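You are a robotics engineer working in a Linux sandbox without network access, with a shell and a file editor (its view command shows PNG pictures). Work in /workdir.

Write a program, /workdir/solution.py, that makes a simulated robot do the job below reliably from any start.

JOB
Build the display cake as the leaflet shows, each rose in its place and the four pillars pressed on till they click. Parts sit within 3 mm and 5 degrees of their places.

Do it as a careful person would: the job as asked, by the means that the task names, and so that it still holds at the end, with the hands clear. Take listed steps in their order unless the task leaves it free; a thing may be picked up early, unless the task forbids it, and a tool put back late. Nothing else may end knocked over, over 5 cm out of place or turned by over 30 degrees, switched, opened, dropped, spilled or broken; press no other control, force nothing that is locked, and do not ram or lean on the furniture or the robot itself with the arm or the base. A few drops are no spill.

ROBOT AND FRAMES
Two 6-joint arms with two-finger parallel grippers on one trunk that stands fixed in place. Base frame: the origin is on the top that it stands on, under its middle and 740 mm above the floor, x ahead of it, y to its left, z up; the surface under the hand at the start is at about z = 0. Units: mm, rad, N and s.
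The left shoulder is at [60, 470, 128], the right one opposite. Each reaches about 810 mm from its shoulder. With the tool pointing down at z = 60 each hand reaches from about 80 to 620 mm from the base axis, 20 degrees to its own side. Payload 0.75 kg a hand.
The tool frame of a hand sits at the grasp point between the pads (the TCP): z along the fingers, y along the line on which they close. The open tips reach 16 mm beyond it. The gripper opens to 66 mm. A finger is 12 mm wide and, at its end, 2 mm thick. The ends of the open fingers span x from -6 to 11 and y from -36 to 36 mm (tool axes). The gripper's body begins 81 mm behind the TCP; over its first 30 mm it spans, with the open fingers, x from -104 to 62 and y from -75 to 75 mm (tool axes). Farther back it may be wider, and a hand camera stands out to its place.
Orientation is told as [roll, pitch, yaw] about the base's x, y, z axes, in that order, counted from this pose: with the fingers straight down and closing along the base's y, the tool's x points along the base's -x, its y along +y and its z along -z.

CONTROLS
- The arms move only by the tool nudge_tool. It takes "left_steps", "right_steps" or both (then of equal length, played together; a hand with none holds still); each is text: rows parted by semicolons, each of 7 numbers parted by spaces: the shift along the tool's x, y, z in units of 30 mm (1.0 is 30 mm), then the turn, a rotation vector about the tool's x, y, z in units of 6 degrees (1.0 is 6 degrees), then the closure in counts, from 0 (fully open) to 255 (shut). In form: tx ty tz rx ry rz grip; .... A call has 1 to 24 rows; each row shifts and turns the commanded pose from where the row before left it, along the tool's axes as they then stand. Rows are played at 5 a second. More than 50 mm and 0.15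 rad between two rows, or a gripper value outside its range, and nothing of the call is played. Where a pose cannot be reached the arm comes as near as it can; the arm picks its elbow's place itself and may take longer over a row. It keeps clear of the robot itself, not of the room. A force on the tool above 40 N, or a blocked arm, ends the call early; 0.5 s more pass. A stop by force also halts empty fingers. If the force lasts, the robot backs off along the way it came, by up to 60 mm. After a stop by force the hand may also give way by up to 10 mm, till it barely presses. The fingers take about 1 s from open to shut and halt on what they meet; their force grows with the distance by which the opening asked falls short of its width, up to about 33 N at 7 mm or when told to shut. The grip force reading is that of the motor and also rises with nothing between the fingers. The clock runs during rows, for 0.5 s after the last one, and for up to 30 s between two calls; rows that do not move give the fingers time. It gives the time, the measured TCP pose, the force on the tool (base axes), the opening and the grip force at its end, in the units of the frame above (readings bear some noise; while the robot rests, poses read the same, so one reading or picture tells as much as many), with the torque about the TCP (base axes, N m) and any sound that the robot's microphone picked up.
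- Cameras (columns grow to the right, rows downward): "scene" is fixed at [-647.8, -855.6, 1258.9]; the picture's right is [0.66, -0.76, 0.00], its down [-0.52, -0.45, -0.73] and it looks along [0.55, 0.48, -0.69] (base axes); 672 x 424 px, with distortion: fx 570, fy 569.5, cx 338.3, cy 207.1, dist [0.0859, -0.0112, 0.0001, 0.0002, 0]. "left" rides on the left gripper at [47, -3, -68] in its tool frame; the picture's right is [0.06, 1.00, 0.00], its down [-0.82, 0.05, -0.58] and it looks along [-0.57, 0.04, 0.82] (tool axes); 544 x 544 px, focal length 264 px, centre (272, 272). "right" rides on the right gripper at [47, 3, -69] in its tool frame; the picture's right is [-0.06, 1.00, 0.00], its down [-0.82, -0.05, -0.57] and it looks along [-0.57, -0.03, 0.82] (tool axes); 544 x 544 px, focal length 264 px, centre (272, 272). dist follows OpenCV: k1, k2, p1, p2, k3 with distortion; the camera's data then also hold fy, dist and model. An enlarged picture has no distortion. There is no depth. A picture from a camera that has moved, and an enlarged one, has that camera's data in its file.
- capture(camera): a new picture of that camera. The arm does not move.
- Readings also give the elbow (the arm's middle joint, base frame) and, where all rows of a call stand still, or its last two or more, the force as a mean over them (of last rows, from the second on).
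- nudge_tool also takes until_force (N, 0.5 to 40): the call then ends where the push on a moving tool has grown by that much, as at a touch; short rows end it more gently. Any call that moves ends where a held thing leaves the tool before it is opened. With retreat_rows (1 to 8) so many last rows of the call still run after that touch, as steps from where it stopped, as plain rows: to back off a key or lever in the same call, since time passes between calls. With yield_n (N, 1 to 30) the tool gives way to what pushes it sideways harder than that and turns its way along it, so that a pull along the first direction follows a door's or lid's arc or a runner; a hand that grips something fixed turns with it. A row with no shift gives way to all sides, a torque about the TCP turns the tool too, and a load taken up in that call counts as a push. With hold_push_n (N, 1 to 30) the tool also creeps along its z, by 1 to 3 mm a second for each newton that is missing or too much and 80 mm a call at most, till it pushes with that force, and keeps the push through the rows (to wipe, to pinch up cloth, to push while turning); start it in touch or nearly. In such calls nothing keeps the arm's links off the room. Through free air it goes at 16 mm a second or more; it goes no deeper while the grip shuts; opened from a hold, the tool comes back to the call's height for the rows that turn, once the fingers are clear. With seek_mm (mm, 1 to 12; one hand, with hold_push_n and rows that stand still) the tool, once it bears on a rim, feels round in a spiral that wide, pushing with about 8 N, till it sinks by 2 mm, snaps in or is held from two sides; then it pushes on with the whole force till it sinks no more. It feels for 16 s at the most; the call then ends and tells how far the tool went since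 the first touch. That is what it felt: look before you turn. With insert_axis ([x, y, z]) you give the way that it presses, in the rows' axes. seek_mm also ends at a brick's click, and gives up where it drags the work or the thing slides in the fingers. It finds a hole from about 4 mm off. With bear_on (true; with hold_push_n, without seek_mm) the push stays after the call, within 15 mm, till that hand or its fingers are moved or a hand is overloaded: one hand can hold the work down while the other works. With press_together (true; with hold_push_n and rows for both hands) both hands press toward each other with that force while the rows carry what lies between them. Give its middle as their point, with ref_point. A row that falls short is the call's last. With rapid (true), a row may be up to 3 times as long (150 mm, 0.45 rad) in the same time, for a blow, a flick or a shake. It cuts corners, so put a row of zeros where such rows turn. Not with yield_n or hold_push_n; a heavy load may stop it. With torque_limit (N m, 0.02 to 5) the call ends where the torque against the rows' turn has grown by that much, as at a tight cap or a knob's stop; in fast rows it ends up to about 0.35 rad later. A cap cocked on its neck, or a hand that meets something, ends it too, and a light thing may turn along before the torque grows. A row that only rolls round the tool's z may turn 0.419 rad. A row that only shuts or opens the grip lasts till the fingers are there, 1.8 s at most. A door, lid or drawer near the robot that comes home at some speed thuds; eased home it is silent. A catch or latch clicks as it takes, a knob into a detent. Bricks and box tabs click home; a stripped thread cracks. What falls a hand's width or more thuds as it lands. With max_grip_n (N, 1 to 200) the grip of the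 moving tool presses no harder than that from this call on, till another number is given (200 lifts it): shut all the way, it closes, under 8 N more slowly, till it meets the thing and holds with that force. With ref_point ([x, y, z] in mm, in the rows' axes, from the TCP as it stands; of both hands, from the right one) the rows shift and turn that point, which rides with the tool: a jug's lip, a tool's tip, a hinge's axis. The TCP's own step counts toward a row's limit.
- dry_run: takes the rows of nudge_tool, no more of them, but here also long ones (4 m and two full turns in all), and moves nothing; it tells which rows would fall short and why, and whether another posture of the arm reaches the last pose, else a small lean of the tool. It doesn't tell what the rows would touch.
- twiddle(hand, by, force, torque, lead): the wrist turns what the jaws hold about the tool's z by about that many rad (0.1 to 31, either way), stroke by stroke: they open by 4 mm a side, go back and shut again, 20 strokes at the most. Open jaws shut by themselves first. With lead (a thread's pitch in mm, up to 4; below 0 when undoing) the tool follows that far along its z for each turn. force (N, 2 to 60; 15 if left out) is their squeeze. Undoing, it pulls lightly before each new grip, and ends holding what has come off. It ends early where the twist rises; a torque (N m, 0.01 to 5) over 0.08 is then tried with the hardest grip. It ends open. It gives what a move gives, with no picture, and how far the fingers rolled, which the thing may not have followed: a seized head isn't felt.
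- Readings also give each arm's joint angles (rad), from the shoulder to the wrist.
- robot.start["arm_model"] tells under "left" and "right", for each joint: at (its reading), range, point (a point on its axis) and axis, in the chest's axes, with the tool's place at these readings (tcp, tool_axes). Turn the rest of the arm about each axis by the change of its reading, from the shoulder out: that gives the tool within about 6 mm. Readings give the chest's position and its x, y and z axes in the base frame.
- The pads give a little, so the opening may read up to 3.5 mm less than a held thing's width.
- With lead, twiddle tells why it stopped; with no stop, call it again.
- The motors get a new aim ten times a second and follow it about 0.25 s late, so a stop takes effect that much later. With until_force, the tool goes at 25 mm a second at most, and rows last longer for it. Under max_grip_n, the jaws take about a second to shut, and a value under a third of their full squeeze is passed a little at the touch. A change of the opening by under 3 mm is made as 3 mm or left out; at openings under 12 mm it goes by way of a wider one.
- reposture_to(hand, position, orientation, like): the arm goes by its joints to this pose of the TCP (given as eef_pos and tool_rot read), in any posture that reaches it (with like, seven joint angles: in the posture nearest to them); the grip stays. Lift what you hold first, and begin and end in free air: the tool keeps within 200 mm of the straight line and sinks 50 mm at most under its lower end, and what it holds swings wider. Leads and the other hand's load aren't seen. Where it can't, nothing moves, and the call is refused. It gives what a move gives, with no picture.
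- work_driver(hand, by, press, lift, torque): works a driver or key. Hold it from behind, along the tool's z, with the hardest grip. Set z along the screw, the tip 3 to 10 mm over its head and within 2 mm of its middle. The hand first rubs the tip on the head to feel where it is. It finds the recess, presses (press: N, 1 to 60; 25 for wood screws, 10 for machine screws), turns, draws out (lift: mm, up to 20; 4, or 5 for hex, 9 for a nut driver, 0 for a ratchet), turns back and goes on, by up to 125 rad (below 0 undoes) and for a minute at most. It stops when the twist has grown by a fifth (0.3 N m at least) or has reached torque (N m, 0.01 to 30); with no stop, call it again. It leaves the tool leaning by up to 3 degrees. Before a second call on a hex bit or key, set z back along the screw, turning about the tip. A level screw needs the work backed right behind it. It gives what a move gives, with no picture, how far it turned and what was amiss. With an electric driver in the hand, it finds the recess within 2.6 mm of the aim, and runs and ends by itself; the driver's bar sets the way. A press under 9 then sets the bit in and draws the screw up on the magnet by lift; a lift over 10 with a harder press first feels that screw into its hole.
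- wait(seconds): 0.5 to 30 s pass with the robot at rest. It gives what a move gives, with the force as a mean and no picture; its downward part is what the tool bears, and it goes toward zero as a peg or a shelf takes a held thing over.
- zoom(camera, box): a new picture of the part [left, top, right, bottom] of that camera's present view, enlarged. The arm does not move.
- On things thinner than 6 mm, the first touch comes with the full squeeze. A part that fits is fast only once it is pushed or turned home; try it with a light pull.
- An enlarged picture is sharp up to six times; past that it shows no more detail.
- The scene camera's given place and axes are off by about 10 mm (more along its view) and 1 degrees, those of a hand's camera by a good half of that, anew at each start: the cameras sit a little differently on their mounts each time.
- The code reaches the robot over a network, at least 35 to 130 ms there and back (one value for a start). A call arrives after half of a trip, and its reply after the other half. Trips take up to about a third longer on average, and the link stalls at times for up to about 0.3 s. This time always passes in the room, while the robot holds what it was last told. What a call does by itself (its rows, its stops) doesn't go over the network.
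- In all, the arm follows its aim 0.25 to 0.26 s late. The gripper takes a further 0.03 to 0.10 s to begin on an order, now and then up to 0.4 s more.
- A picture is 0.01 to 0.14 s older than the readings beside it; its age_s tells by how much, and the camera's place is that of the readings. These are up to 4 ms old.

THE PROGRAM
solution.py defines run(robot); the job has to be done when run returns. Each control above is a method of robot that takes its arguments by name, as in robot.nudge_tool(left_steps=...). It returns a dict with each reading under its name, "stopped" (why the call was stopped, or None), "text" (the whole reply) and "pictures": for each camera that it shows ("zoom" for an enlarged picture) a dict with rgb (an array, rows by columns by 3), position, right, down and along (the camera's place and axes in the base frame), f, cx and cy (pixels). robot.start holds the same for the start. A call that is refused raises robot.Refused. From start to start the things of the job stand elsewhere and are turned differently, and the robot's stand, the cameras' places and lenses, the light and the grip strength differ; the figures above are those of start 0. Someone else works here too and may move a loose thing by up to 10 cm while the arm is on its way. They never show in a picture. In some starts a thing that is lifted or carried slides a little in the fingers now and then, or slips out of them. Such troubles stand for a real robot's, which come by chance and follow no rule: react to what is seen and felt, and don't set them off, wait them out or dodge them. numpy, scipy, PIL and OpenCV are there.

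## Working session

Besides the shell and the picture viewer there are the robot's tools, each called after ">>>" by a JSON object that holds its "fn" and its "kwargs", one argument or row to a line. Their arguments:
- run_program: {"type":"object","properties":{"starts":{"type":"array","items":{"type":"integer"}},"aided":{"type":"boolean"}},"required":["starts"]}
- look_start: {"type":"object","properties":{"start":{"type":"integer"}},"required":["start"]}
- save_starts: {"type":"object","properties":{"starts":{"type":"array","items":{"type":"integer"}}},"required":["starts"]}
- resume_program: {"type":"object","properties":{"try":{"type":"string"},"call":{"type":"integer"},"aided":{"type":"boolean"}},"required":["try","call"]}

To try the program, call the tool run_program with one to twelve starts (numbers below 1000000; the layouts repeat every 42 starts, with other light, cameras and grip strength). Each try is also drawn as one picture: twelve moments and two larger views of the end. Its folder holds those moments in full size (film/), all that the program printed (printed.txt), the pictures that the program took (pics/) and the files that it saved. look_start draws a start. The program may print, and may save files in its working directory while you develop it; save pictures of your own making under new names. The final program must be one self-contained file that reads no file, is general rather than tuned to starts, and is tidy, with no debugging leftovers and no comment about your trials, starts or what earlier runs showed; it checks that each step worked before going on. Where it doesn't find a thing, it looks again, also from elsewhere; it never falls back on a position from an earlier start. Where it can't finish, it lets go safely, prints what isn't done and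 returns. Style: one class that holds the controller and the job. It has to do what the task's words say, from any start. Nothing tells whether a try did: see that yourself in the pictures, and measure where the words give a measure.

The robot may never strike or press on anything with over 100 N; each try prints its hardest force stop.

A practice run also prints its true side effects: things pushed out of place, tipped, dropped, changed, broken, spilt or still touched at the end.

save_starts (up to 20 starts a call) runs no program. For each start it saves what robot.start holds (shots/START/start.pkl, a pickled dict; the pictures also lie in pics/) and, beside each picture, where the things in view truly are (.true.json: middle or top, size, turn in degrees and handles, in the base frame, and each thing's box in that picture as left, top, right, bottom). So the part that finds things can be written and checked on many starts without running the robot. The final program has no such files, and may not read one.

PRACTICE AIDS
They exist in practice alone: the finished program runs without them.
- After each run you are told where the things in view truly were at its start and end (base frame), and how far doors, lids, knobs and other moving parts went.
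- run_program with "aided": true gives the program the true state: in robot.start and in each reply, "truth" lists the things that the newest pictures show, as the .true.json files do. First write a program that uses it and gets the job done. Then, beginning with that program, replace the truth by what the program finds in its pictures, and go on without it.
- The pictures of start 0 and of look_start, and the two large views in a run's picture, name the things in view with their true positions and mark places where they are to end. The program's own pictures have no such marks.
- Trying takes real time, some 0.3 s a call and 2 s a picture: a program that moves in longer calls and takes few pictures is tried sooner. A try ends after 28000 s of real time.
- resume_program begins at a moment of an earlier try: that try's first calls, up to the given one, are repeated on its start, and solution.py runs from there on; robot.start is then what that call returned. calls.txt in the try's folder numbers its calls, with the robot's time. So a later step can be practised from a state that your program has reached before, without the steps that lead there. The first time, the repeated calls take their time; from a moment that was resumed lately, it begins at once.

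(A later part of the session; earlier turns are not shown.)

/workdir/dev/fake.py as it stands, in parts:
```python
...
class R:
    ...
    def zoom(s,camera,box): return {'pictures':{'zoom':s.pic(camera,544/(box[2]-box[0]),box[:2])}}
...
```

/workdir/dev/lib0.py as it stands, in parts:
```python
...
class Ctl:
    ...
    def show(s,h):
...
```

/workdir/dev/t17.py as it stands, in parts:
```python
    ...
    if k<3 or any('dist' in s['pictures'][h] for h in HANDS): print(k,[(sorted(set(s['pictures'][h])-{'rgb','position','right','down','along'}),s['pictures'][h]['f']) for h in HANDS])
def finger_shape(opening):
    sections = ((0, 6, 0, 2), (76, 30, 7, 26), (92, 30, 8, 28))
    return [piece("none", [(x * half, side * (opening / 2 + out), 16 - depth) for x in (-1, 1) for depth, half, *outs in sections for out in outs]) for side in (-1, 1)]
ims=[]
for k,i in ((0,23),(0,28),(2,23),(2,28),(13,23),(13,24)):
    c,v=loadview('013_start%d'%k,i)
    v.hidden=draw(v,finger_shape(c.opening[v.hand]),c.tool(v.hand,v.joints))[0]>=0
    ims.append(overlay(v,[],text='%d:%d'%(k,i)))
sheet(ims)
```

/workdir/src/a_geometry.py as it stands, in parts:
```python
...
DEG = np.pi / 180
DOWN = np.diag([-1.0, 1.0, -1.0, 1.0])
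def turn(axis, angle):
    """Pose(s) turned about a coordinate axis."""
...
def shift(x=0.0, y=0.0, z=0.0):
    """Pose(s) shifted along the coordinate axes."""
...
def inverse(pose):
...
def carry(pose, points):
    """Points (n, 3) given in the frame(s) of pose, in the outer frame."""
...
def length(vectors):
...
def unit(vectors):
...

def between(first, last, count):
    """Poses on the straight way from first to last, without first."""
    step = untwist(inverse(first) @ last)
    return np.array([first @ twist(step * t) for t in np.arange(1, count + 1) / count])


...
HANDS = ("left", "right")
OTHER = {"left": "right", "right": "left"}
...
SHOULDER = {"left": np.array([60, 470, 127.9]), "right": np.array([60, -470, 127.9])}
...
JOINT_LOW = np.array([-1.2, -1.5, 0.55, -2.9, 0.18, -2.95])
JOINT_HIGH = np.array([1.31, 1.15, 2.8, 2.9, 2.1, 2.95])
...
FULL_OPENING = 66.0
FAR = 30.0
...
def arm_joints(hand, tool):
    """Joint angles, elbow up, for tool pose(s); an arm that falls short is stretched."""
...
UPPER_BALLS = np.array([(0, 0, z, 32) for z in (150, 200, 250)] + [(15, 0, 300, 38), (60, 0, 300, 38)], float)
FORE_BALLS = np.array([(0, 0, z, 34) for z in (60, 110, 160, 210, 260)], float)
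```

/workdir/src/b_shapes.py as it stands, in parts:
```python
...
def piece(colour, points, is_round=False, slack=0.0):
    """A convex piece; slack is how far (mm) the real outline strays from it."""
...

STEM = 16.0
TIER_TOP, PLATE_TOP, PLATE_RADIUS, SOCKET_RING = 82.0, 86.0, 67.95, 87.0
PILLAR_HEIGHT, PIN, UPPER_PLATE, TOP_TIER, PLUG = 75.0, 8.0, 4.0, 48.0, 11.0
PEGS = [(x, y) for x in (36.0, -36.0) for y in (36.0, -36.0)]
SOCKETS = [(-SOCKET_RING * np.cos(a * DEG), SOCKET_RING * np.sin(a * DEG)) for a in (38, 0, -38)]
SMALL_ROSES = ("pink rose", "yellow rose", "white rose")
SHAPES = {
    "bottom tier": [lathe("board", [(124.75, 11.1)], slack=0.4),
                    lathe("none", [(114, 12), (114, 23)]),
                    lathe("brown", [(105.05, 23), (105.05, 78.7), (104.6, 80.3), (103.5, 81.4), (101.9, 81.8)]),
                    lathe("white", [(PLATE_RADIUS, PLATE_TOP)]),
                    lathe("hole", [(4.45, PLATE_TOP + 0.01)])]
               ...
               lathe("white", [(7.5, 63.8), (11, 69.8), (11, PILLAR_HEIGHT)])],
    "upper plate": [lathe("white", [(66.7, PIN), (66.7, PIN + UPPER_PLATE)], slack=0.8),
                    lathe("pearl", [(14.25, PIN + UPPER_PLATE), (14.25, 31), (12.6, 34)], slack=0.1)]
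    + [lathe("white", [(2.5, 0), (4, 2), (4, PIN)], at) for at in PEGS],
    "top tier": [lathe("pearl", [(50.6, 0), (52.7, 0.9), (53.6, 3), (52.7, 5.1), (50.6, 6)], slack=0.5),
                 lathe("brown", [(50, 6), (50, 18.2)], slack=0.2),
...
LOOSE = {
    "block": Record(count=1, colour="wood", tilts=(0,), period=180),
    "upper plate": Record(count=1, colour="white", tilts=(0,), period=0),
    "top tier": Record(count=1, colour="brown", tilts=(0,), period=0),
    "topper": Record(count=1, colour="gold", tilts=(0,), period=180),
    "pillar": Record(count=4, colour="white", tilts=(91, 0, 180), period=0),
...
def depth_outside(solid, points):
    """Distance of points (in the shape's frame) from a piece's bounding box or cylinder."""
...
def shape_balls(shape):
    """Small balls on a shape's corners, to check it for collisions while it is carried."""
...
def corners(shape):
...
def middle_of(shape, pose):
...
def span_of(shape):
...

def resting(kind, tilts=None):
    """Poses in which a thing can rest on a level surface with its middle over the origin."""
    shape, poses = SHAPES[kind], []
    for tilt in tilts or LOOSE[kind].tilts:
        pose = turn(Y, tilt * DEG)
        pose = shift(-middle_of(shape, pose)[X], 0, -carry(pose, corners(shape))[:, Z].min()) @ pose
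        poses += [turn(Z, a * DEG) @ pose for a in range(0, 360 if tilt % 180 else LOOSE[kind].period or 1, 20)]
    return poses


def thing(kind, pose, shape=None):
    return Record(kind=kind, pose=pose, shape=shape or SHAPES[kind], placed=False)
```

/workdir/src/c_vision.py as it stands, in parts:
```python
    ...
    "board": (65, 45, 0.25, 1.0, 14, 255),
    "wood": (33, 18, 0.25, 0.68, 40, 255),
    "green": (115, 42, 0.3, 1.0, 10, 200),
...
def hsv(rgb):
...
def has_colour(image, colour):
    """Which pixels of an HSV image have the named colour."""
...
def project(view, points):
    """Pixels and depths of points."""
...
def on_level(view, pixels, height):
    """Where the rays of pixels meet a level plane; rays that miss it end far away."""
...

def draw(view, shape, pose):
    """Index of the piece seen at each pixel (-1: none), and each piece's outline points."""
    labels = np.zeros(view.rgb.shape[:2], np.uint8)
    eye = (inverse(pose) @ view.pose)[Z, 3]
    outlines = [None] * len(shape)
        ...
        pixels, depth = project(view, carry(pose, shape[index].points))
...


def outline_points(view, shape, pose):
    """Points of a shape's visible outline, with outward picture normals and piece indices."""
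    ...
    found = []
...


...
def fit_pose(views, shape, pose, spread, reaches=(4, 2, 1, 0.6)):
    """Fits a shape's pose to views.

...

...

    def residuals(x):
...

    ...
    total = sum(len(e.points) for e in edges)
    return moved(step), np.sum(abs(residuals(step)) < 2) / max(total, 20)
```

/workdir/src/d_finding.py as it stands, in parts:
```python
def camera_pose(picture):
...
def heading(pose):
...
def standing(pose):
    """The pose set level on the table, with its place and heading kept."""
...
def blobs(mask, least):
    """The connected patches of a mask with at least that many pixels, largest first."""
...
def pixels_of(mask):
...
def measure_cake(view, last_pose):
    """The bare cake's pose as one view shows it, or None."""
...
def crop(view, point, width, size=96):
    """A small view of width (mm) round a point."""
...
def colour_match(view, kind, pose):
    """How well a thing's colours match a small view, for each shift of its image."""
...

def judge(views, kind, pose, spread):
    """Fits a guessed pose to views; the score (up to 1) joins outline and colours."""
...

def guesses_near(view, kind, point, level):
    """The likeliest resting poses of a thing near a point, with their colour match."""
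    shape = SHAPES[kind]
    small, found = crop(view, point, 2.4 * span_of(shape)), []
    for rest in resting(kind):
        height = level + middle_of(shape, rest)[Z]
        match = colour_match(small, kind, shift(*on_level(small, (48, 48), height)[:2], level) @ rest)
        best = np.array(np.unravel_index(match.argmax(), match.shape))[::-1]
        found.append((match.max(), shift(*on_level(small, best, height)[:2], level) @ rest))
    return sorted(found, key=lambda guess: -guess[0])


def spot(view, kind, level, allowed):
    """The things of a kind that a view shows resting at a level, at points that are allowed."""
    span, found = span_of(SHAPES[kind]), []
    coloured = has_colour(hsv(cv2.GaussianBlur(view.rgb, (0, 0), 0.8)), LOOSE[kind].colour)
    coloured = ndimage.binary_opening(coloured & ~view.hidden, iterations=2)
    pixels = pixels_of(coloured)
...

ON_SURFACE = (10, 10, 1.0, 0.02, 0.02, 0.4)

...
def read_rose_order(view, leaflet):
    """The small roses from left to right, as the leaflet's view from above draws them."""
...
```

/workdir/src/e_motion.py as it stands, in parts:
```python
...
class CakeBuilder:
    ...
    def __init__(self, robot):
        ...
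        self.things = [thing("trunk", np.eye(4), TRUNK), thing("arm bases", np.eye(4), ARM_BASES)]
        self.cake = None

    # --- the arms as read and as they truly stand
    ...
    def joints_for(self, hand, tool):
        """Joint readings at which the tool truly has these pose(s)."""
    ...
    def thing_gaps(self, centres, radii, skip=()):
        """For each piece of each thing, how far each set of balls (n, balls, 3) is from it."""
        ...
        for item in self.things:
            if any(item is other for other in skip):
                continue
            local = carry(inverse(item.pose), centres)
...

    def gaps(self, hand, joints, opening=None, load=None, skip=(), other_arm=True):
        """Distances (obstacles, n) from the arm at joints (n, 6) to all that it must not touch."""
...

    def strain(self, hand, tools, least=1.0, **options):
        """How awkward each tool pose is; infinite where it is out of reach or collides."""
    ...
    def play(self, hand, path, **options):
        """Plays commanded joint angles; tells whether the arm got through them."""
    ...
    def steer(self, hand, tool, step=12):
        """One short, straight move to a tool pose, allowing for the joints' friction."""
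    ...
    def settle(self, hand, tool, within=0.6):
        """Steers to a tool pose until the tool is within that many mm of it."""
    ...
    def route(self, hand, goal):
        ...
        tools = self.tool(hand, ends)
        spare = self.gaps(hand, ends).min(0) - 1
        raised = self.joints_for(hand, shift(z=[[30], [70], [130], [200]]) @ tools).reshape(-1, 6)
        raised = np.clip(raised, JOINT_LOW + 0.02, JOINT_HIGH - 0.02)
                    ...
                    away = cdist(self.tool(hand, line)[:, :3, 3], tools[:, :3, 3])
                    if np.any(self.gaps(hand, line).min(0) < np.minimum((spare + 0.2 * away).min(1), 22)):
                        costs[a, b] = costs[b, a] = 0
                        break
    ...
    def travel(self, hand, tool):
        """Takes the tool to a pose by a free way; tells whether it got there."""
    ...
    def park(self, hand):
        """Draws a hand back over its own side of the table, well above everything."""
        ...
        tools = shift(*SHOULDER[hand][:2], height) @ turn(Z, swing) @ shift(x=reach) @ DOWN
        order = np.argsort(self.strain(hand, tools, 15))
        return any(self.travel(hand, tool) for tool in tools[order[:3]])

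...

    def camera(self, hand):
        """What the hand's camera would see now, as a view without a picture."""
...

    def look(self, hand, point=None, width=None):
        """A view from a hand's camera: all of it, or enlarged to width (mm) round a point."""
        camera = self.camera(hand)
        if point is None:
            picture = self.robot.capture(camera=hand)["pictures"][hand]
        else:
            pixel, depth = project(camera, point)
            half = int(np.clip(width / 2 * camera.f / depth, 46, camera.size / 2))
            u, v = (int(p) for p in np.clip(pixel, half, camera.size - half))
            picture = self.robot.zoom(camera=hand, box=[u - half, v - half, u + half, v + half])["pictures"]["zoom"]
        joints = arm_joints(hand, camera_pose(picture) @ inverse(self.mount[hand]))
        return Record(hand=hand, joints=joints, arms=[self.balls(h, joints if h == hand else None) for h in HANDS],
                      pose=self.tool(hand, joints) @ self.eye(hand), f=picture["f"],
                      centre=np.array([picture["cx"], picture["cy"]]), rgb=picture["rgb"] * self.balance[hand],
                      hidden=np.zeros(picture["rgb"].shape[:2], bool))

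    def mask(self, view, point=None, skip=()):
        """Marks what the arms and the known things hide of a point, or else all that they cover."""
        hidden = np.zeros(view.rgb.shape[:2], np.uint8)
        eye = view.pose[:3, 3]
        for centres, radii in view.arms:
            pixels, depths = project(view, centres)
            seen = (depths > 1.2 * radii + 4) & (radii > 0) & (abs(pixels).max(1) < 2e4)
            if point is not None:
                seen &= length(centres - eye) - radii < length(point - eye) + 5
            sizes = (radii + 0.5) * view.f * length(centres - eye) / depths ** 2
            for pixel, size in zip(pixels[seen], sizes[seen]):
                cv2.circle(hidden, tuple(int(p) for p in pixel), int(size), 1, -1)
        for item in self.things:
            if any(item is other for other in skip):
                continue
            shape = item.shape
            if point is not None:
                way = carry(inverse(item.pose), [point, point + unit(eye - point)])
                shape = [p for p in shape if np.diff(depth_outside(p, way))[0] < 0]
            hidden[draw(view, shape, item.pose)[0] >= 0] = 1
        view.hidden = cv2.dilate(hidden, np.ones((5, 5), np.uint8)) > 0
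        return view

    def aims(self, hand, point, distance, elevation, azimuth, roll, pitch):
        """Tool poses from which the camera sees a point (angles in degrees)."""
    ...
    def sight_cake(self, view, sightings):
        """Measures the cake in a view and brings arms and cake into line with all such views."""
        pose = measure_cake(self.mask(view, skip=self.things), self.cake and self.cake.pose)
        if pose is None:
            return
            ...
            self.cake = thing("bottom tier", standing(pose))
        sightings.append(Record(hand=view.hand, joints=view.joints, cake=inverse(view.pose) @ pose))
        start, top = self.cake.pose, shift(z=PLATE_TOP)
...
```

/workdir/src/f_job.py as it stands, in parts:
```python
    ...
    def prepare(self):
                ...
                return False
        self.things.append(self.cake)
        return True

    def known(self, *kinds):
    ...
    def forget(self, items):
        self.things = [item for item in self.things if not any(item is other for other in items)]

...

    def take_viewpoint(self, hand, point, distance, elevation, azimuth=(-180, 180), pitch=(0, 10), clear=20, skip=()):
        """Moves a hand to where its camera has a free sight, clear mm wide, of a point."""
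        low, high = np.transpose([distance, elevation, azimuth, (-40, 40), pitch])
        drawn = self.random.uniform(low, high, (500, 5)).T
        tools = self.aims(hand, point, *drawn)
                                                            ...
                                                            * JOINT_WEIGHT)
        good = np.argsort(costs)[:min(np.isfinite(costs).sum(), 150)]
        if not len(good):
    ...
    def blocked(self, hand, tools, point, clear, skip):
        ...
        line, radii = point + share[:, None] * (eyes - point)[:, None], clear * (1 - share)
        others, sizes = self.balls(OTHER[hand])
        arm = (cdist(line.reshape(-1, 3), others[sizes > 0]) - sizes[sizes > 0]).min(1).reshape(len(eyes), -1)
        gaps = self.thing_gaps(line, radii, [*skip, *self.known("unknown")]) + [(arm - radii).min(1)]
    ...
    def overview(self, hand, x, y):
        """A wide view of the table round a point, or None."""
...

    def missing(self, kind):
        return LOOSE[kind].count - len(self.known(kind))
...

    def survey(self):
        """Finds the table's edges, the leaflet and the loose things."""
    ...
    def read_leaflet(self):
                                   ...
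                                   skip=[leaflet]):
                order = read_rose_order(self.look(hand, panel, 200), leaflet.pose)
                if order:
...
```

View /workdir/v/a.png

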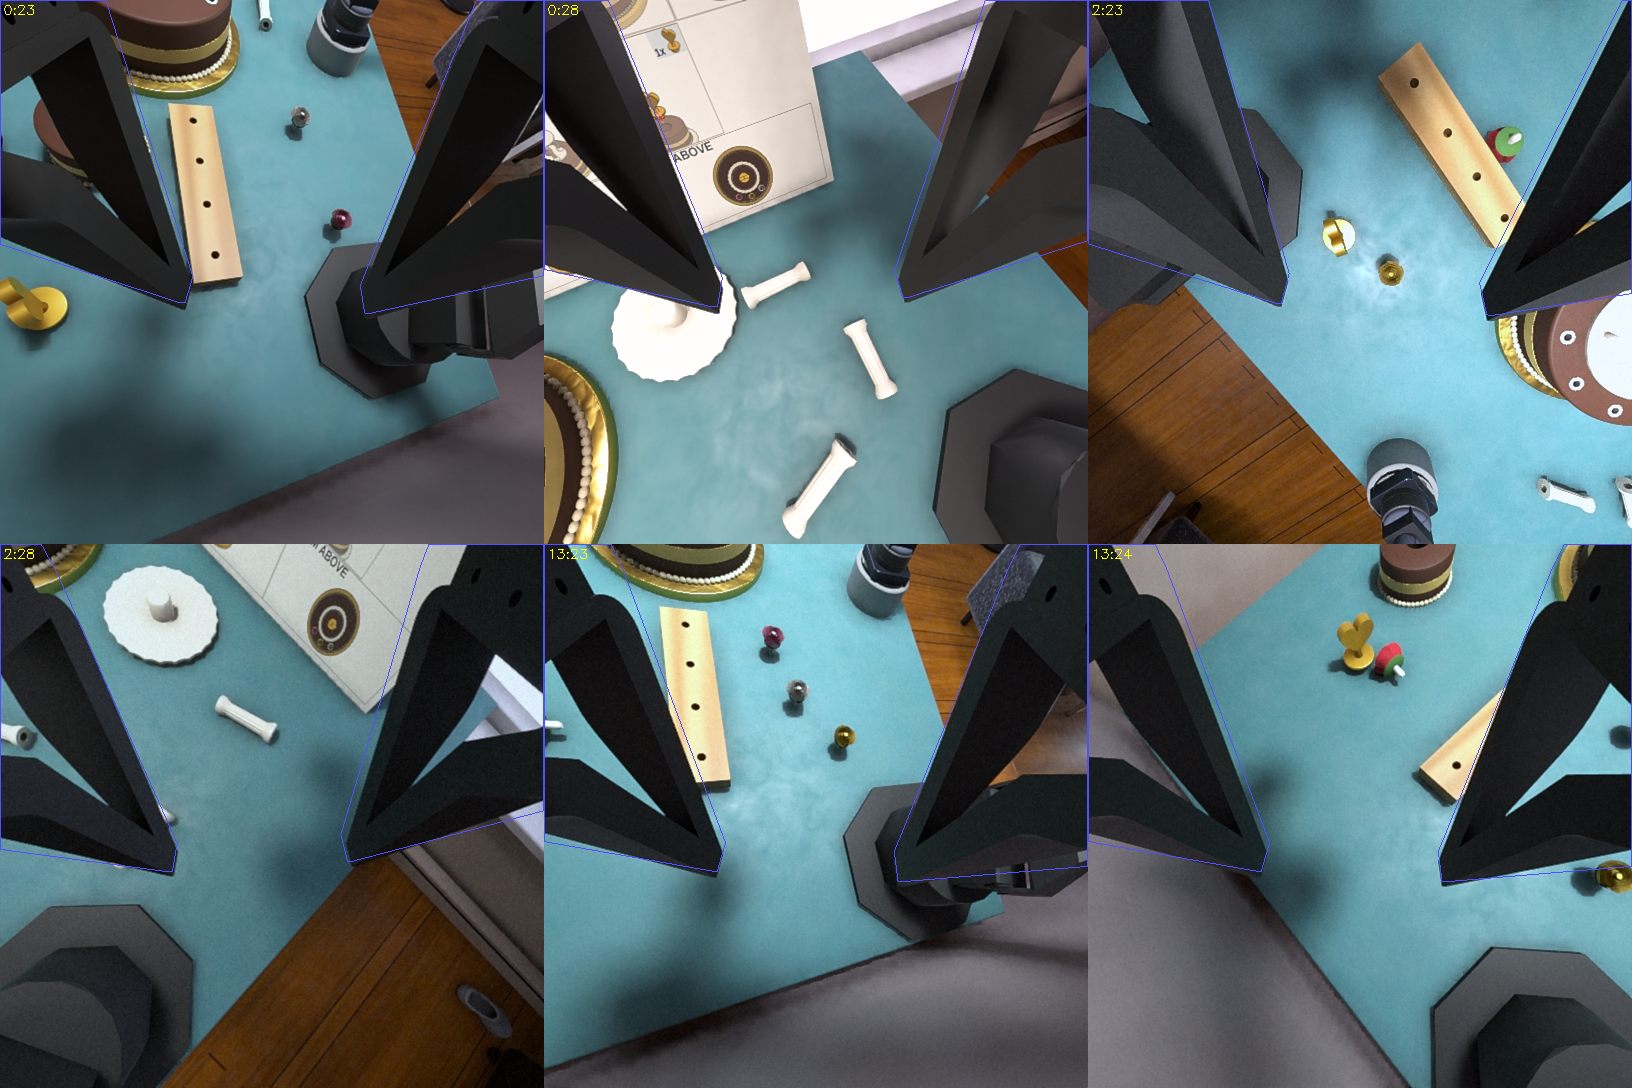

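```bash
cd /workdir && git init -q 2>/dev/null; printf 'runs/\nshots/\nv/\nstart*/\n__pycache__/\n' > .gitignore; git add -A >/dev/null 2>&1; git -c user.name=x -c user.email=x@x commit -qm "before handling" ; python - <<'E'
def sub(f,a,b,n=1):
    s=open(f).read(); assert s.count(a)>=1,(f,a); open(f,'w').write(s.replace(a,b) if n==0 else s.replace(a,b,n))
def cut(f,a,b,new):
    s=open(f).read(); i=s.index(a); j=s.index(b,i) if b else len(s); open(f,'w').write(s[:i]+new+s[j:])
f='src/b_shapes.py'
sub(f,'STEM = 16.0\n','''def finger_shape(opening):
    """The two fingers, in the tool frame."""
    sections = ((17, 6.5, 0, 2), (-60, 30, 7, 26), (-76, 30, 8, 28))
    return [piece("none", [(x, side * (opening / 2 + out), z) for z, half, *outs in sections
                           for x in (-half, half) for out in outs]) for side in (-1, 1)]


STEM = 16.0
''')
cut(f,'def thing(',None,'''def thing(kind, pose, shape=None):
    return Record(kind=kind, pose=pose, shape=shape or SHAPES[kind])


def merged(things, frame):
    """Things as one shape in a frame."""
    return [piece(p.colour, carry(inverse(frame) @ item.pose, p.points), p.is_round, p.slack)
            for item in things for p in item.shape]


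# --------------------------------------------------------------------- grips


def grips(width, heights, leans, backs, spins=range(0, 360, 15), aside=0.0, is_final=True):
    """Ways to hold a part. Each has one tool pose (in the part's frame) for each spin about its axis.

    The fingers cross the part's axis at a height, leaning from it with the camera
    on the lower side, and drawn back by some mm. Final grips leave it free to be fitted.
    """
    spun = turn(Z, np.array(spins) * DEG)
    return [Record(width=width, is_final=is_final, cost=0.15 * (heights.index(height) + leans.index(lean)),
                   tools=spun @ shift(0, aside, height) @ turn(Y, -lean * DEG) @ DOWN @ shift(z=-back))
            for height, lean, back in itertools.product(heights, leans, backs)]


TURNING = (90, 65, 115, 135, -90, -65, -115, -135, 180, 0)

# For each part: how deep it goes into its seat, how hard it is squeezed and pressed home, and its grips.
HANDLING = {
    "red rose": Record(depth=STEM, squeeze=6, press=3, grips=grips(37, (31,), (50, 45, 55, 40, 30, 20), (6,))
                       + grips(37, (29,), TURNING, (6,), is_final=False)),
    **{kind: Record(depth=STEM, squeeze=6, press=3, grips=grips(28, (30,), (40, 45, 30, 50, 20), (7,))
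                    + grips(28, (26,), TURNING, (8,), is_final=False)) for kind in SMALL_ROSES},
    "pillar": Record(depth=12, squeeze=200, press=28, grips=grips(17, (43, 36), (50, 55, 45, 60, 40), (10,))
                     + grips(17, (36,), TURNING[:-2], (10,), is_final=False)),
    "upper plate": Record(depth=PIN, squeeze=20, press=6, grips=grips(28.5, (27,), (25, 35, 15, 45), (6,))),
    "top tier": Record(depth=22, squeeze=6, press=3, grips=grips(40, (TOP_TIER,), (15, 25, 35), (5,), aside=30.5)
                       + grips(40, (TOP_TIER,), (15, 25, 35), (5,), aside=-30.5)),
    "topper": Record(depth=PLUG, squeeze=15, press=4, grips=grips(12, (45,), (45, 55, 35, 65, 25), (6,), (90, 270))
                     + grips(12, (45,), (0, -25, -45), (6,), (90, 270), is_final=False)),
}
''')
f='src/c_vision.py'
sub(f,'"wood": (33, 18, 0.25, 0.68, 40, 255)','"wood": (38, 24, 0.14, 0.68, 40, 255)')
cut(f,'def draw(','def outline_points','''def covers(shape, eye):
    """For each pair of pieces, whether the first is in front of the second as seen from a point."""
    middles, halves = np.array([p.middle for p in shape]), np.array([p.half for p in shape])
    rise, distance = middles[:, None, Z] - middles[:, Z], length(middles[:, :2] - eye[:2]) - halves[:, X]
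    stacked = abs(rise) >= halves[:, None, Z] + halves[:, Z] - 0.5
    tops = middles[:, Z] + halves[:, Z]
    return np.where(stacked, (rise > 0) == (eye[Z] > np.minimum(tops[:, None], tops)), distance[:, None] < distance)


def draw(view, shape, pose):
    """Index of the piece seen at each pixel (-1: none), and each piece's outline points."""
    labels, outlines = np.full(view.rgb.shape[:2], -1), []
    in_front = np.c_[covers(shape, (inverse(pose) @ view.pose)[:3, 3]), np.ones(len(shape), bool)]
    for index, solid in enumerate(shape):
        pixels, depth = project(view, carry(pose, solid.points))
        pixels = np.clip(pixels, -3e4, 3e4)
        hull = cv2.convexHull(pixels.astype(np.float32), returnPoints=False)[:, 0]
        outlines.append(solid.points[hull])
        low, high = np.clip([pixels.min(0), pixels.max(0) + 1], 0, len(labels)).astype(int)
        window = labels[low[Y]:high[Y], low[X]:high[X]]
        if window.size and depth.max() > 2:
            filled = cv2.fillConvexPoly(np.zeros(window.shape, np.uint8),
                                        np.round((pixels[hull] - low - 0.5) * 16).astype(np.int32), 1, shift=4)
            window[(filled > 0) & in_front[index, window]] = index
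    return labels, outlines


''')
sub(f,'''    return moved(step), np.sum(abs(residuals(step)) < 2) / max(total, 20)
''','''    return moved(step), np.sum(abs(residuals(step)) < 2) / max(total, 20)


''')
f='src/d_finding.py'
s=open(f).read().lstrip('\n'); open(f,'w').write(s)
cut(f,'def judge(','def guesses_near','''def shows(view, shape, pose):
    """Whether a view has a free sight of most of a thing."""
    small = crop(view, middle_of(shape, pose), 1.8 * span_of(shape), 32)
    covered = draw(small, shape, pose)[0] >= 0
    return covered.sum() > 20 and small.hidden[covered].mean() < 0.4


def judge(views, kind, pose, spread):
    """Fits a guessed pose to views; the score (up to 1) joins outline and colours."""
    shape = SHAPES[kind]
    pose, quality = fit_pose(views, shape, pose, spread, (5, 3, 2, 1, 0.7))
    smalls = [crop(view, middle_of(shape, pose), 1.8 * span_of(shape)) for view in views]
    match = np.mean([colour_match(small, kind, pose)[48, 48] for small in smalls])
    return Record(kind=kind, pose=pose, score=0.6 * match + 0.4 * quality)


''')
cut(f,'def spot(view','ON_SURFACE =','''def spot(view, others, kind, level, allowed):
    """The things of a kind that a view shows resting at a level, at points that are allowed.

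    Each guess also has to agree with those of the other views that show it.
    """
    shape, found = SHAPES[kind], []
    coloured = has_colour(hsv(cv2.GaussianBlur(view.rgb, (0, 0), 0.8)), LOOSE[kind].colour)
    coloured = ndimage.binary_opening(coloured & ~view.hidden, iterations=2)
    pixels = pixels_of(coloured)
    coloured[coloured] = allowed(on_level(view, pixels, level + 10))
    patches = blobs(coloured, 40)[:10]
    while patches:
        patch = patches.pop(0)
        point = on_level(view, pixels_of(patch).mean(0), level + 15)
        if not 0.05 < patch.sum() * (project(view, point)[1] / view.f / span_of(shape)) ** 2 < 5:
            continue
        guesses = guesses_near(view, kind, point, level)
        views = [view] + [other for other in others if shows(other, shape, guesses[0][1])][:2]
        fits = [judge(views, kind, pose, ON_SURFACE) for match, pose in guesses if match > 0.35]
        best = max(fits, key=lambda fit: fit.score, default=None)
        if best and best.score > 0.5:
            found.append(best)
            covered = ndimage.binary_dilation(draw(view, shape, best.pose)[0] >= 0, iterations=3)
            patches += blobs(patch & ~covered, 40) if np.any(patch & covered) else []
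    return found


''')
cut(f,'def guesses_near','def spot(view','''def guesses_near(view, kind, point, level):
    """For each way in which a thing can rest, its likeliest pose near a point, with the colour match."""
    shape = SHAPES[kind]
    small, found = crop(view, point, 2.4 * span_of(shape)), []
    for tilt in LOOSE[kind].tilts:
        guesses = []
        for rest in resting(kind, tilt):
            height = level + middle_of(shape, rest)[Z]
            match = colour_match(small, kind, shift(*on_level(small, (48, 48), height)[:2], level) @ rest)
            best = np.array(np.unravel_index(match.argmax(), match.shape))[::-1]
            guesses.append((match.max(), shift(*on_level(small, best, height)[:2], level) @ rest))
        found += sorted(guesses, key=lambda guess: -guess[0])[:3]
    found.sort(key=lambda guess: -guess[0])
    return [guess for guess in found if guess[0] > found[0][0] - 0.2]


''')
cut('src/b_shapes.py','def resting(','def thing(','''def resting(kind, tilt):
    """Poses in which a thing rests at a tilt on a level surface, with its middle over the origin."""
    shape, pose = SHAPES[kind], turn(Y, tilt * DEG)
    pose = shift(-middle_of(shape, pose)[X], 0, -carry(pose, corners(shape))[:, Z].min()) @ pose
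    return turn(Z, np.arange(0, 360 if tilt % 180 else LOOSE[kind].period or 1, 20) * DEG) @ pose


''')
f='src/e_motion.py'
sub(f,'''        self.cake = None
''','''        self.cake, self.built = None, []
        self.claim = dict.fromkeys(HANDS)
        self.lens = {hand: robot.start["pictures"][hand] for hand in HANDS}
''')
cut(f,'    def gaps(','    def strain','''    def other_balls(self, hand):
        """Balls that fill the other arm, also in the postures that it is about to take."""
        other = OTHER[hand]
        joints = np.vstack([self.joints[other]] + (self.claim[other] or []))
        centres, radii = self.balls(other, joints)
        return centres.reshape(-1, 3), np.tile(radii, len(joints))

    def gaps(self, hand, joints, opening=None, load=None, skip=()):
        """Distances (obstacles, n) from the arm at joints (n, 6) to the table and all else."""
        centres, radii = self.balls(hand, joints, opening, load)
        walls = np.minimum(self.table[1, :2] - centres[..., :2], centres[..., Y:Z] - self.table[0, Y]).min(-1)
        gaps = [(centres[..., Z] - radii).min(1), (walls - radii).min(1) - 5]
        gaps += self.thing_gaps(centres, radii, skip)
        links = len(FORE_BALLS) + len(UPPER_BALLS)
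        own = length(centres[:, :-links - 3, None] - centres[:, None, -links:])
        gaps.append((own - radii[:-links - 3, None] - radii[-links:]).min((1, 2)) + 8)
        others, sizes = self.other_balls(hand)
        apart = cdist(centres.reshape(-1, 3), others) - sizes
        gaps = np.array(gaps + [(apart.min(1).reshape(len(joints), -1) - radii).min(1) - 5])
        gaps[1, np.any((joints < JOINT_LOW) | (joints > JOINT_HIGH), 1)] = -1
        return gaps

''')
sub(f,'''        spare = self.gaps(hand, ends).min(0) - 1
''','''        at_ends = self.gaps(hand, ends) - 1
''')
sub(f,'''                    if np.any(self.gaps(hand, line).min(0) < np.minimum((spare + 0.2 * away).min(1), 22)):
''','''                    gaps = self.gaps(hand, line)
                    if (np.any(gaps.min(0) < np.minimum((at_ends.min(0) + 0.2 * away).min(1), 22))
                            or np.any(gaps[0] < np.minimum((at_ends[0] + 0.5 * away).min(1), 90))):
''')
cut(f,'    def camera(self','    def aims','''    def look(self, hand, point=None, width=None):
        """A view from a hand's camera: all of it, or enlarged to width (mm) round a point."""
        lens = self.lens[hand]
        size = len(lens["rgb"])
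        pixel, half = (0, 0), size // 2
        if point is not None:
            camera = Record(pose=self.tool(hand) @ self.eye(hand), f=lens["f"], centre=np.array([lens["cx"], lens["cy"]]))
            pixel, depth = project(camera, point)
            half = int(np.clip(width / 2 * camera.f / depth, 46, half))
        u, v = (int(p) for p in np.clip(pixel, half, size - half))
        picture = self.robot.zoom(camera=hand, box=[u - half, v - half, u + half, v + half])["pictures"]["zoom"]
        joints = {**self.joints, hand: arm_joints(hand, camera_pose(picture) @ inverse(self.mount[hand]))}
        return Record(hand=hand, joints=joints, openings=dict(self.opening),
                      pose=self.tool(hand, joints[hand]) @ self.eye(hand), f=picture["f"],
                      centre=np.array([picture["cx"], picture["cy"]]), rgb=picture["rgb"] * self.balance[hand])

    def mask(self, view, point=None, skip=()):
        """The view with a mark on what the arms and the known things hide of a point, or else on all that they cover."""
        hidden = np.zeros(view.rgb.shape[:2], np.uint8)
        eye, bodies = view.pose[:3, 3], []
        for hand in HANDS:
            centres, radii = self.balls(hand, view.joints[hand])
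            pixels, depths = project(view, centres)
            seen = (depths > 1.2 * radii + 4) & (radii > 12) & (abs(pixels).max(1) < 2e4)
            if point is not None:
                seen &= length(centres - eye) - radii < length(point - eye) + 5
            sizes = radii * view.f * length(centres - eye) / depths ** 2
            for pixel, size in zip(pixels[seen], sizes[seen]):
                cv2.circle(hidden, tuple(int(p) for p in pixel), int(size), 1, -1)
            tool, held = self.tool(hand, view.joints[hand]), self.held[hand]
            bodies.append((finger_shape(view.openings[hand] - 1), tool))
            if held and not among(held, skip):
                bodies.append((held.shape, tool @ held.pose))
        for item in self.things:
            if among(item, skip):
                continue
            shape = item.shape
            if point is not None:
                way = carry(inverse(item.pose), [point, point + unit(eye - point)])
                shape = [p for p in shape if np.diff(depth_outside(p, way))[0] < 0]
            bodies += [(shape, item.pose)] if shape else []
        for shape, pose in bodies:
            hidden[draw(view, shape, pose)[0] >= 0] = 1
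        return Record(**{**vars(view), "hidden": cv2.dilate(hidden, np.ones((5, 5), np.uint8)) > 0})

''')
sub(f,'''            if any(item is other for other in skip):
''','''            if among(item, skip):
''')
sub(f,'''        pose = measure_cake(self.mask(view, skip=self.things), self.cake and self.cake.pose)
''','''        view = self.mask(view, skip=self.things)
        pose = measure_cake(view, self.cake and self.cake.pose)
''')
sub(f,'joints=view.joints, cake=','joints=view.joints[view.hand], cake=')
sub('src/a_geometry.py','def between(','''def among(item, items):
    return any(item is other for other in items)


def between(''')
f='src/f_job.py'
sub(f,'if not any(item is other for other in items)]','if not among(item, items)]')
sub(f,'        others, sizes = self.balls(OTHER[hand])\n','        others, sizes = self.other_balls(hand)\n')
sub(f,'        self.things.append(self.cake)\n','        self.things.append(self.cake)\n        self.built.append(self.cake)\n')
cut(f,'    def missing(','    def survey','''    def loose(self, *kinds):
        return [item for item in self.known(*kinds or LOOSE) if not among(item, self.built)]

    def missing(self, kind):
        return LOOSE[kind].count - len(self.known(kind)) - sum(bool(h) and h.kind == kind for h in self.held.values())

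    def collect(self, views):
        """Adds to the known things all the missing ones that these views show."""
        for kind in LOOSE:
            for index in range(len(views)):
                if not self.missing(kind):
                    break
                masked = [self.mask(view, skip=self.known("unknown")) for view in views]
                found = spot(masked.pop(index), masked, kind, 0, self.on_table)
                for fit in sorted(found, key=lambda fit: -fit.score):
                    middle = middle_of(SHAPES[kind], fit.pose)
                    if self.missing(kind) and all(length(middle - middle_of(item.shape, item.pose)) > 18
                                                  for item in self.loose()):
                        self.things.append(thing(kind, fit.pose))

    def review(self, views):
        """Brings the loose things up to date with views: someone may have moved them."""
        for item in self.loose():
            middle = middle_of(item.shape, item.pose)
            masked = [self.mask(view, middle, [item]) for view in views
                      if abs(project(view, middle)[0] / len(view.rgb) - 0.5).max() < 0.5]
            masked = [view for view in masked if shows(view, item.shape, item.pose)]
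            if masked:
                fit = judge(masked, item.kind, item.pose, ON_SURFACE)
                item.pose = fit.pose
                if fit.score < 0.5:
                    self.forget([item])
        self.collect(views)

''')
sub(f,'order = read_rose_order(self.look(hand, panel, 200), leaflet.pose)','order = read_rose_order(self.look(hand, panel, 200), leaflet.pose)')
E
git mv src/f_job.py src/f_survey.py
cat > src/g_handling.py <<'E'

    # --- finding a part

    def near_hand(self, point):
        return "left" if point[Y] > -40 else "right"

    def inspect(self, item):
        """Looks closely at a loose thing from two sides and finds it afresh; None if it isn't there."""
        point = middle_of(item.shape, item.pose)
        hand, views = self.near_hand(point), []
        self.park(OTHER[hand])
        for elevation in ((65, 85), (40, 58)):
            if self.take_viewpoint(hand, point, (200, 250), elevation, clear=30, skip=[item]):
                self.rest(0.5)
                views.append(self.look(hand, point, 200 + span_of(item.shape) / 2))
        self.forget([item])
        self.review(views)
        return min((other for other in self.loose(item.kind) if length(middle_of(other.shape, other.pose) - point) < 30),
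                   key=lambda other: length(middle_of(other.shape, other.pose) - point), default=None)

    def search(self, point):
        """Looks over the table, first round a point, until no thing is missing."""
        places = [(x, y) for x in (140, 300, 480) for y in (-440, -220, 0, 220, 420)]
        for x, y in [point[:2]] + sorted(places, key=lambda place: length(place - point[:2])):
            if not any(self.missing(kind) for kind in LOOSE):
                break
            hand = self.near_hand((x, y))
            self.park(OTHER[hand])
            view = self.overview(hand, x, y)
            if view:
                self.review([view])

    # --- choosing a grip

    def grip_costs(self, hand, kind, ways, pose, lift, skip):
        """How awkward it is to hold a part at a pose, and lifted from it, for each way and spin."""
        tools = pose @ np.array([way.tools for way in ways])
        options = dict(opening=min(ways[0].width + 2 * FINGER_ROOM, FULL_OPENING), skip=skip)
        costs = self.strain(hand, tools, **options)
        free = np.isfinite(costs)
        if free.any():
            costs[free] += 0.5 * self.strain(hand, shift(z=lift) @ tools[free], **options)
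        return costs

    def best_move(self, item, source, target, is_final):
        """The best hand and grip to take a part from one pose to another, or None."""
        handling, moves = HANDLING[item.kind], []
        ways = [way for way in handling.grips if way.is_final or not is_final]
        for hand in HANDS:
            taking = self.grip_costs(hand, item.kind, ways, source, LIFT, [item])
            usable = np.isfinite(taking.min(1))
            if not usable.any():
                continue
            kept = list(itertools.compress(ways, usable))
            putting = self.grip_costs(hand, item.kind, kept, target, handling.depth + HOVER, [item])
            for way, take, put in zip(kept, taking[usable], putting):
                grip = way.tools[take.argmin()]
                moves.append(Record(hand=hand, width=way.width, grip=grip, is_final=is_final,
                                    target=target @ way.tools[put.argmin()] @ inverse(grip),
                                    cost=way.cost + take.min() + put.min()))
        return min((move for move in moves if np.isfinite(move.cost)), key=lambda move: move.cost, default=None)

    def plan(self, item, seat):
        """The next move for a part: straight to its seat, or first to a better pose on the table."""
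        direct = self.best_move(item, item.pose, seat, True)
        if direct:
            return direct
        rests = resting(item.kind, HANDLING[item.kind].rest)
        balls, plans = shape_balls(item.shape), []
        for tries in range(400):
            place = self.random.uniform((120, -420), (480, 420))
            pose = shift(*place) @ rests[self.random.integers(len(rests))]
            if (place[Y] * item.pose[Y, 3] < 0 and tries < 200
                    or np.min([[FAR]] + self.thing_gaps(carry(pose, balls[:, :3])[None], balls[:, 3], [item])) < FAR):
                continue
            second = self.best_move(item, pose, seat, True)
            first = second and self.best_move(item, item.pose, pose, False)
            if first:
                first.cost += second.cost
                plans.append(first)
            if len(plans) == 5:
                break
        return min(plans, key=lambda move: move.cost, default=None)

    # --- picking up

    def holds(self, hand):
        """Whether the fingers are still about as far apart as the held part is wide."""
        return -5 < self.opening[hand] - self.held[hand].width < 5

    def pick(self, item, move):
        """Picks a part up and tells whether it is in the hand."""
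        hand, middle = move.hand, middle_of(item.shape, item.pose)
        self.park(OTHER[hand])
        self.grip(hand, move.width + 2 * FINGER_ROOM)
        above = shift(z=LIFT) @ item.pose @ move.grip
        if not (self.travel(hand, above) and self.settle(hand, above, 3)):
            return False
        view = self.mask(self.look(hand, middle, 2 * span_of(item.shape)), middle, [item])
        fit = judge([view], item.kind, item.pose, (3, 3, 0.5, 0.01, 0.01, 0.05))
        if fit.score < 0.5:
            return False
        item.pose = fit.pose
        tool = item.pose @ move.grip
        if not (all(self.settle(hand, shift(z=height) @ tool, 3) for height in (22, 8)) and self.settle(hand, tool, 0.8)):
            self.steer(hand, above)
            return False
        self.grip(hand, 0, HANDLING[item.kind].squeeze)
        self.held[hand] = Record(kind=item.kind, shape=item.shape, width=move.width,
                                 pose=inverse(self.tool(hand)) @ item.pose)
        self.forget([item])
        if self.holds(hand) and self.steer(hand, above) and self.holds(hand) and self.measure_in_hand(hand):
            return True
        self.let_go(hand)
        return False

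    def measure_in_hand(self, hand):
        """Finds how the part sits in the fingers, from the hand's own camera."""
        held, tool = self.held[hand], self.tool(hand)
        view = self.look(hand, middle_of(held.shape, tool @ held.pose), 2 * span_of(held.shape))
        view = self.mask(view, skip=[held, *self.things])
        tool = self.tool(hand, view.joints[hand])
        fits = []
        for angle in (0, 15, -15, 30, -30):
            fits.append(judge([view], held.kind, tool @ turn(Y, angle * DEG) @ held.pose, (2, 2, 2, 0.1, 0.1, 0.1)))
            if fits[-1].score > 0.75:
                break
        best = max(fits, key=lambda fit: fit.score)
        held.pose = inverse(tool) @ best.pose
        return best.score > 0.45

    def let_go(self, hand):
        """Opens the fingers and lifts them clear; returns the part where it then should be."""
        held, tool = self.held[hand], self.tool(hand)
        self.held[hand] = None
        self.grip(hand, held.width + 2 * FINGER_ROOM)
        self.steer(hand, shift(z=LIFT) @ tool)
        item = thing(held.kind, tool @ held.pose)
        self.things.append(item)
        return item

    def put_down(self, hand, pose):
        """Lays the held part on the table."""
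        tool = pose @ inverse(self.held[hand].pose)
        if self.travel(hand, shift(z=LIFT) @ tool) and self.measure_in_hand(hand):
            tool = pose @ inverse(self.held[hand].pose)
            for height in (20, 6, 0):
                self.settle(hand, shift(z=height) @ tool, 1.5)
        self.let_go(hand)

    # --- fitting a part

    def register(self, views):
        """Finds the cake, with all that is on it, in views, and corrects the views' poses by it."""
        shape = merged(self.built, self.cake.pose)
        masked = [self.mask(view, self.cake.pose[:3, 3] + (0, 0, PLATE_TOP), self.built) for view in views]
        pose, _ = fit_pose(masked, shape, self.cake.pose, (2, 2, 0.01, 1e-4, 1e-4, 0.015), (3, 2, 1))
        moved = standing(pose) @ inverse(self.cake.pose)
        for item in self.built:
            item.pose = moved @ item.pose
        for view, clear in zip(views, masked):
            seen, _ = fit_pose([clear], shape, self.cake.pose, (0.6, 0.6, 0.6, 0.003, 0.003, 0.003), (1.5, 1, 0.6))
            view.pose = self.cake.pose @ inverse(seen) @ view.pose

    def measure_over_cake(self, hands, item, pose):
        """A part's pose over the cake as the hands' cameras see it, and the fit's quality."""
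        self.rest(1.0)
        middle = middle_of(item.shape, pose)
        aim = (middle + np.r_[pose[:2, 3], PLATE_TOP]) / 2
        views = [self.look(hand, aim, 150 + middle[Z] - PLATE_TOP) for hand in hands]
        self.register(views)
        masked = [self.mask(view, middle, [item]) for view in views]
        return (*fit_pose(masked, item.shape, pose, (2, 2, 2, 0.06, 0.06, 0.06), (4, 2, 1, 0.6)), views[0])

    def measure_held(self, hand, hands):
        held = self.held[hand]
        pose, quality, view = self.measure_over_cake(hands, held, self.tool(hand) @ held.pose)
        held.pose = inverse(self.tool(hand, view.joints[hand])) @ pose
        return quality > 0.5

    def watch(self, hand, seat):
        """Brings the other hand's camera to where it sees the held part from the side; tells if it could."""
        held = self.held[hand]
        tool = seat @ inverse(held.pose)
        self.claim[hand] = list(self.joints_for(hand, shift(z=[-10, 15, LIFT + 10]) @ tool))
        point = seat[:3, 3] + (0, 0, HANDLING[held.kind].depth + 8)
        own = heading(tool @ self.eye(hand) @ turn(Y, -90 * DEG)) / DEG
        done = self.take_viewpoint(OTHER[hand], point, (150, 240), (8, 35), across=own, clear=25, skip=[self.cake])
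        self.claim[hand] = None
        return done

    def lower(self, hand, seat, heights):
        """Lowers the held part through these heights over its seat; returns the height that it reached."""
        held = self.held[hand]
        for height in heights:
            self.steer(hand, shift(z=height) @ seat @ inverse(held.pose))
            reached = (inverse(seat) @ self.tool(hand) @ held.pose)[Z, 3]
            if reached - height > 4 or not self.holds(hand):
                break
        return reached

    def fit_part(self, hand, place):
        """Fits the held part to a place (in the cake's frame); returns the part once it is let go there."""
        held = self.held[hand]
        handling = HANDLING[held.kind]

        def seat():
            return self.cake.pose @ place

        def hover(height, within):
            return self.settle(hand, shift(z=handling.depth + height) @ seat() @ inverse(held.pose), within)

        if not self.travel(hand, shift(z=handling.depth + HOVER) @ seat() @ inverse(held.pose)):
            return None
        hands = [hand, OTHER[hand]] if self.watch(hand, seat()) else [hand]
        for _ in range(4):
            hover(12, 2)
            self.measure_held(hand, hands)
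            hover(4, 0.6)
            self.measure_held(hand, hands)
            hover(2.5, 0.5)
            trim = self.trim[hand]
            reached = self.lower(hand, seat(), np.r_[handling.depth:0:-3, 0, 0])
            self.trim[hand] = trim
            if reached < handling.depth - 4:
                self.press(hand, seat(), handling.press)
                self.measure_held(hand, hands)
                break
        item = self.let_go(hand)
        item.pose, quality, _ = self.measure_over_cake(hands, item, item.pose)
        return item

    def press(self, hand, seat, force):
        """Presses the held part down with up to this force, or until it clicks, and eases off again."""
        start = self.command[hand]
        for push in np.linspace(0, force, int(force / 4) + 2)[1:]:
            goal = self.joints_for(hand, shift(z=-push) @ seat @ inverse(self.held[hand].pose)) + self.trim[hand]
            if not self.play(hand, np.array([goal, goal])) or "click" in self.reply["text"]:
                break
        self.play(hand, np.linspace(self.command[hand], self.joints[hand] + self.trim[hand], 4)[1:])
E
cat > src/h_job.py <<'E'

    # --- the job

    def add(self, kind, place):
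        """Puts a part of a kind in its place (in the cake's frame); tells whether it sits there."""
        for _ in range(6):
            if not self.loose(kind):
                self.search(self.cake.pose[:3, 3])
            if not self.loose(kind):
                return False
            seat = self.cake.pose @ place
            items = self.loose(kind)
            if len(items) > 1:
                moves = [self.best_move(item, item.pose, seat, True) for item in items]
                items = [items[np.argmin([move.cost if move else 1e9 for move in moves])]]
            point = items[0].pose[:3, 3]
            item = self.inspect(items[0])
            self.search(point)
            move = item and self.plan(item, seat)
            if not (move and self.pick(item, move)):
                continue
            if not move.is_final:
                self.put_down(move.hand, move.target)
                continue
            item = self.fit_part(move.hand, inverse(self.cake.pose) @ move.target)
            if item:
                self.built.append(item)
                return True
        return False

    def steps(self, order):
        """The leaflet's steps: which part goes where, in the cake's frame."""
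        yield "red rose", shift(z=PLATE_TOP - STEM)
        for kind, socket in zip(order, SOCKETS):
            yield kind, shift(*socket, TIER_TOP + 0.75 - STEM)
        for peg in sorted(PEGS, key=lambda peg: -length(carry(self.cake.pose, [(*peg, 0)])[0] - SHOULDER["right"])):
            yield "pillar", shift(*peg, PLATE_TOP)
        yield "upper plate", shift(z=PLATE_TOP + PILLAR_HEIGHT - PIN)
        yield "top tier", shift(z=PLATE_TOP + PILLAR_HEIGHT + UPPER_PLATE)
        yield "topper", shift(z=PLATE_TOP + PILLAR_HEIGHT + UPPER_PLATE + TOP_TIER - PLUG)
E
python - <<'E'
def sub(f,a,b,n=1):
    s=open(f).read(); assert s.count(a)>=1,(f,a); open(f,'w').write(s.replace(a,b) if n==0 else s.replace(a,b,n))
f='/workdir/src/f_survey.py'
sub(f,'''    def take_viewpoint(self, hand, point, distance, elevation, azimuth=(-180, 180), pitch=(0, 10), clear=20, skip=()):
        """Moves a hand to where its camera has a free sight, clear mm wide, of a point."""
''','''    def take_viewpoint(self, hand, point, distance, elevation, azimuth=(-180, 180), pitch=(0, 10), across=None,
                       clear=20, skip=()):
        """Moves a hand to where its camera has a free sight, clear mm wide, of a point.

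        The ranges are in mm and degrees; across is an azimuth to look square to, as far as can be.
        """
''')
sub(f,'''        good = np.argsort(costs)''','''        if across is not None:
            costs += 1.5 * np.cos((drawn[2] - across) * DEG) ** 2
        good = np.argsort(costs)''')
sub(f,'(500, 5)','(900, 5)')
f='/workdir/src/b_shapes.py'
sub(f,'TURNING = (','FINGER_ROOM, LIFT, HOVER = 8.0, 45.0, 28.0\nTURNING = (')
sub(f,'"red rose": Record(depth','"red rose": Record(rest=90, depth')
sub(f,'kind: Record(depth','kind: Record(rest=90, depth')
sub(f,'"pillar": Record(depth','"pillar": Record(rest=91, depth')
for k in ('upper plate','top tier','topper'): sub(f,'"%s": Record(depth'%k,'"%s": Record(rest=0, depth'%k)
f='/workdir/src/e_motion.py'
sub(f,'''        order = np.argsort(self.strain(hand, tools, 15))
''','''        if length(tools[:, :3, 3] - self.tool(hand)[:3, 3]).min() < 25:
            return True
        order = np.argsort(self.strain(hand, tools, 15))
''')
E
head -c 1500 runs/013_start0/calls.txt; grep -n "19[23]\.[0-9] *s\|19[23]" runs/013_start0/calls.txt | cut -c1-150 | head
```

```text
1 1.0 s nudge_tool
2 3.1 s nudge_tool
3 4.1 s nudge_tool
4 7.2 s nudge_tool
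5 9.7 s nudge_tool
6 9.8 s capture
7 13.6 s nudge_tool
8 14.8 s wait
9 14.9 s zoom
10 20.8 s nudge_tool
11 21.7 s nudge_tool
12 22.9 s wait
13 23.0 s zoom
14 26.2 s nudge_tool
15 27.0 s nudge_tool
16 28.3 s wait
17 28.4 s zoom
18 31.1 s nudge_tool
19 32.0 s nudge_tool
20 33.2 s wait
21 33.4 s zoom
22 37.3 s nudge_tool
23 38.5 s wait
24 38.7 s zoom
25 43.3 s nudge_tool
26 44.5 s wait
27 44.6 s zoom
28 48.6 s nudge_tool
29 49.8 s wait
30 50.0 s zoom
31 56.1 s nudge_tool
32 59.9 s nudge_tool
33 61.2 s wait
34 61.3 s zoom
35 67.2 s nudge_tool
36 72.7 s nudge_tool
37 73.5 s nudge_tool
38 74.8 s wait
39 74.9 s zoom
40 79.0 s nudge_tool
41 80.3 s wait
42 80.5 s zoom
43 84.3 s nudge_tool
44 86.8 s nudge_tool
45 87.1 s capture
46 91.8 s nudge_tool
47 93.1 s wait
48 93.2 s zoom
49 96.6 s nudge_tool
50 97.9 s wait
51 98.0 s zoom
52 101.4 s nudge_tool
53 102.6 s wait
54 102.8 s zoom
55 106.4 s nudge_tool
56 107.6 s wait
57 107.8 s zoom
58 114.0 s nudge_tool
59 116.9 s nudge_tool
60 118.1 s wait
61 118.2 s zoom
62 120.6 s nudge_tool
63 121.8 s wait
64 122.0 s zoom
65 126.5 s nudge_tool
66 127.8 s wait
67 127.9 s zoom
68 132.4 s nudge_tool
69 133.7 s wait
70 133.8 s zoom
71 137.0 s nudge_tool
72 138.3 s wait
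73 138.4 s zoom
74 143.8 s nudge_tool
75 145.0 s wait
76 145.2 s zoom
77 151.5 s nudge_tool
78 152.3 s nudge_tool
79 154.8 s nudge_tool
80 156.0 s wait
81 156.1 s capture
82 159.2 s nudge_tool
83 161.9 s nudge_107:107 192.6 s nudge_toolbash: git: command not found
bash: git: command not found
Traceback (most recent call last):
  File "<stdin>", line 4, in <module>
  File "<stdin>", line 2, in sub
FileNotFoundError: [Errno 2] No such file or directory: '/workdir/src/f_survey.py'
```

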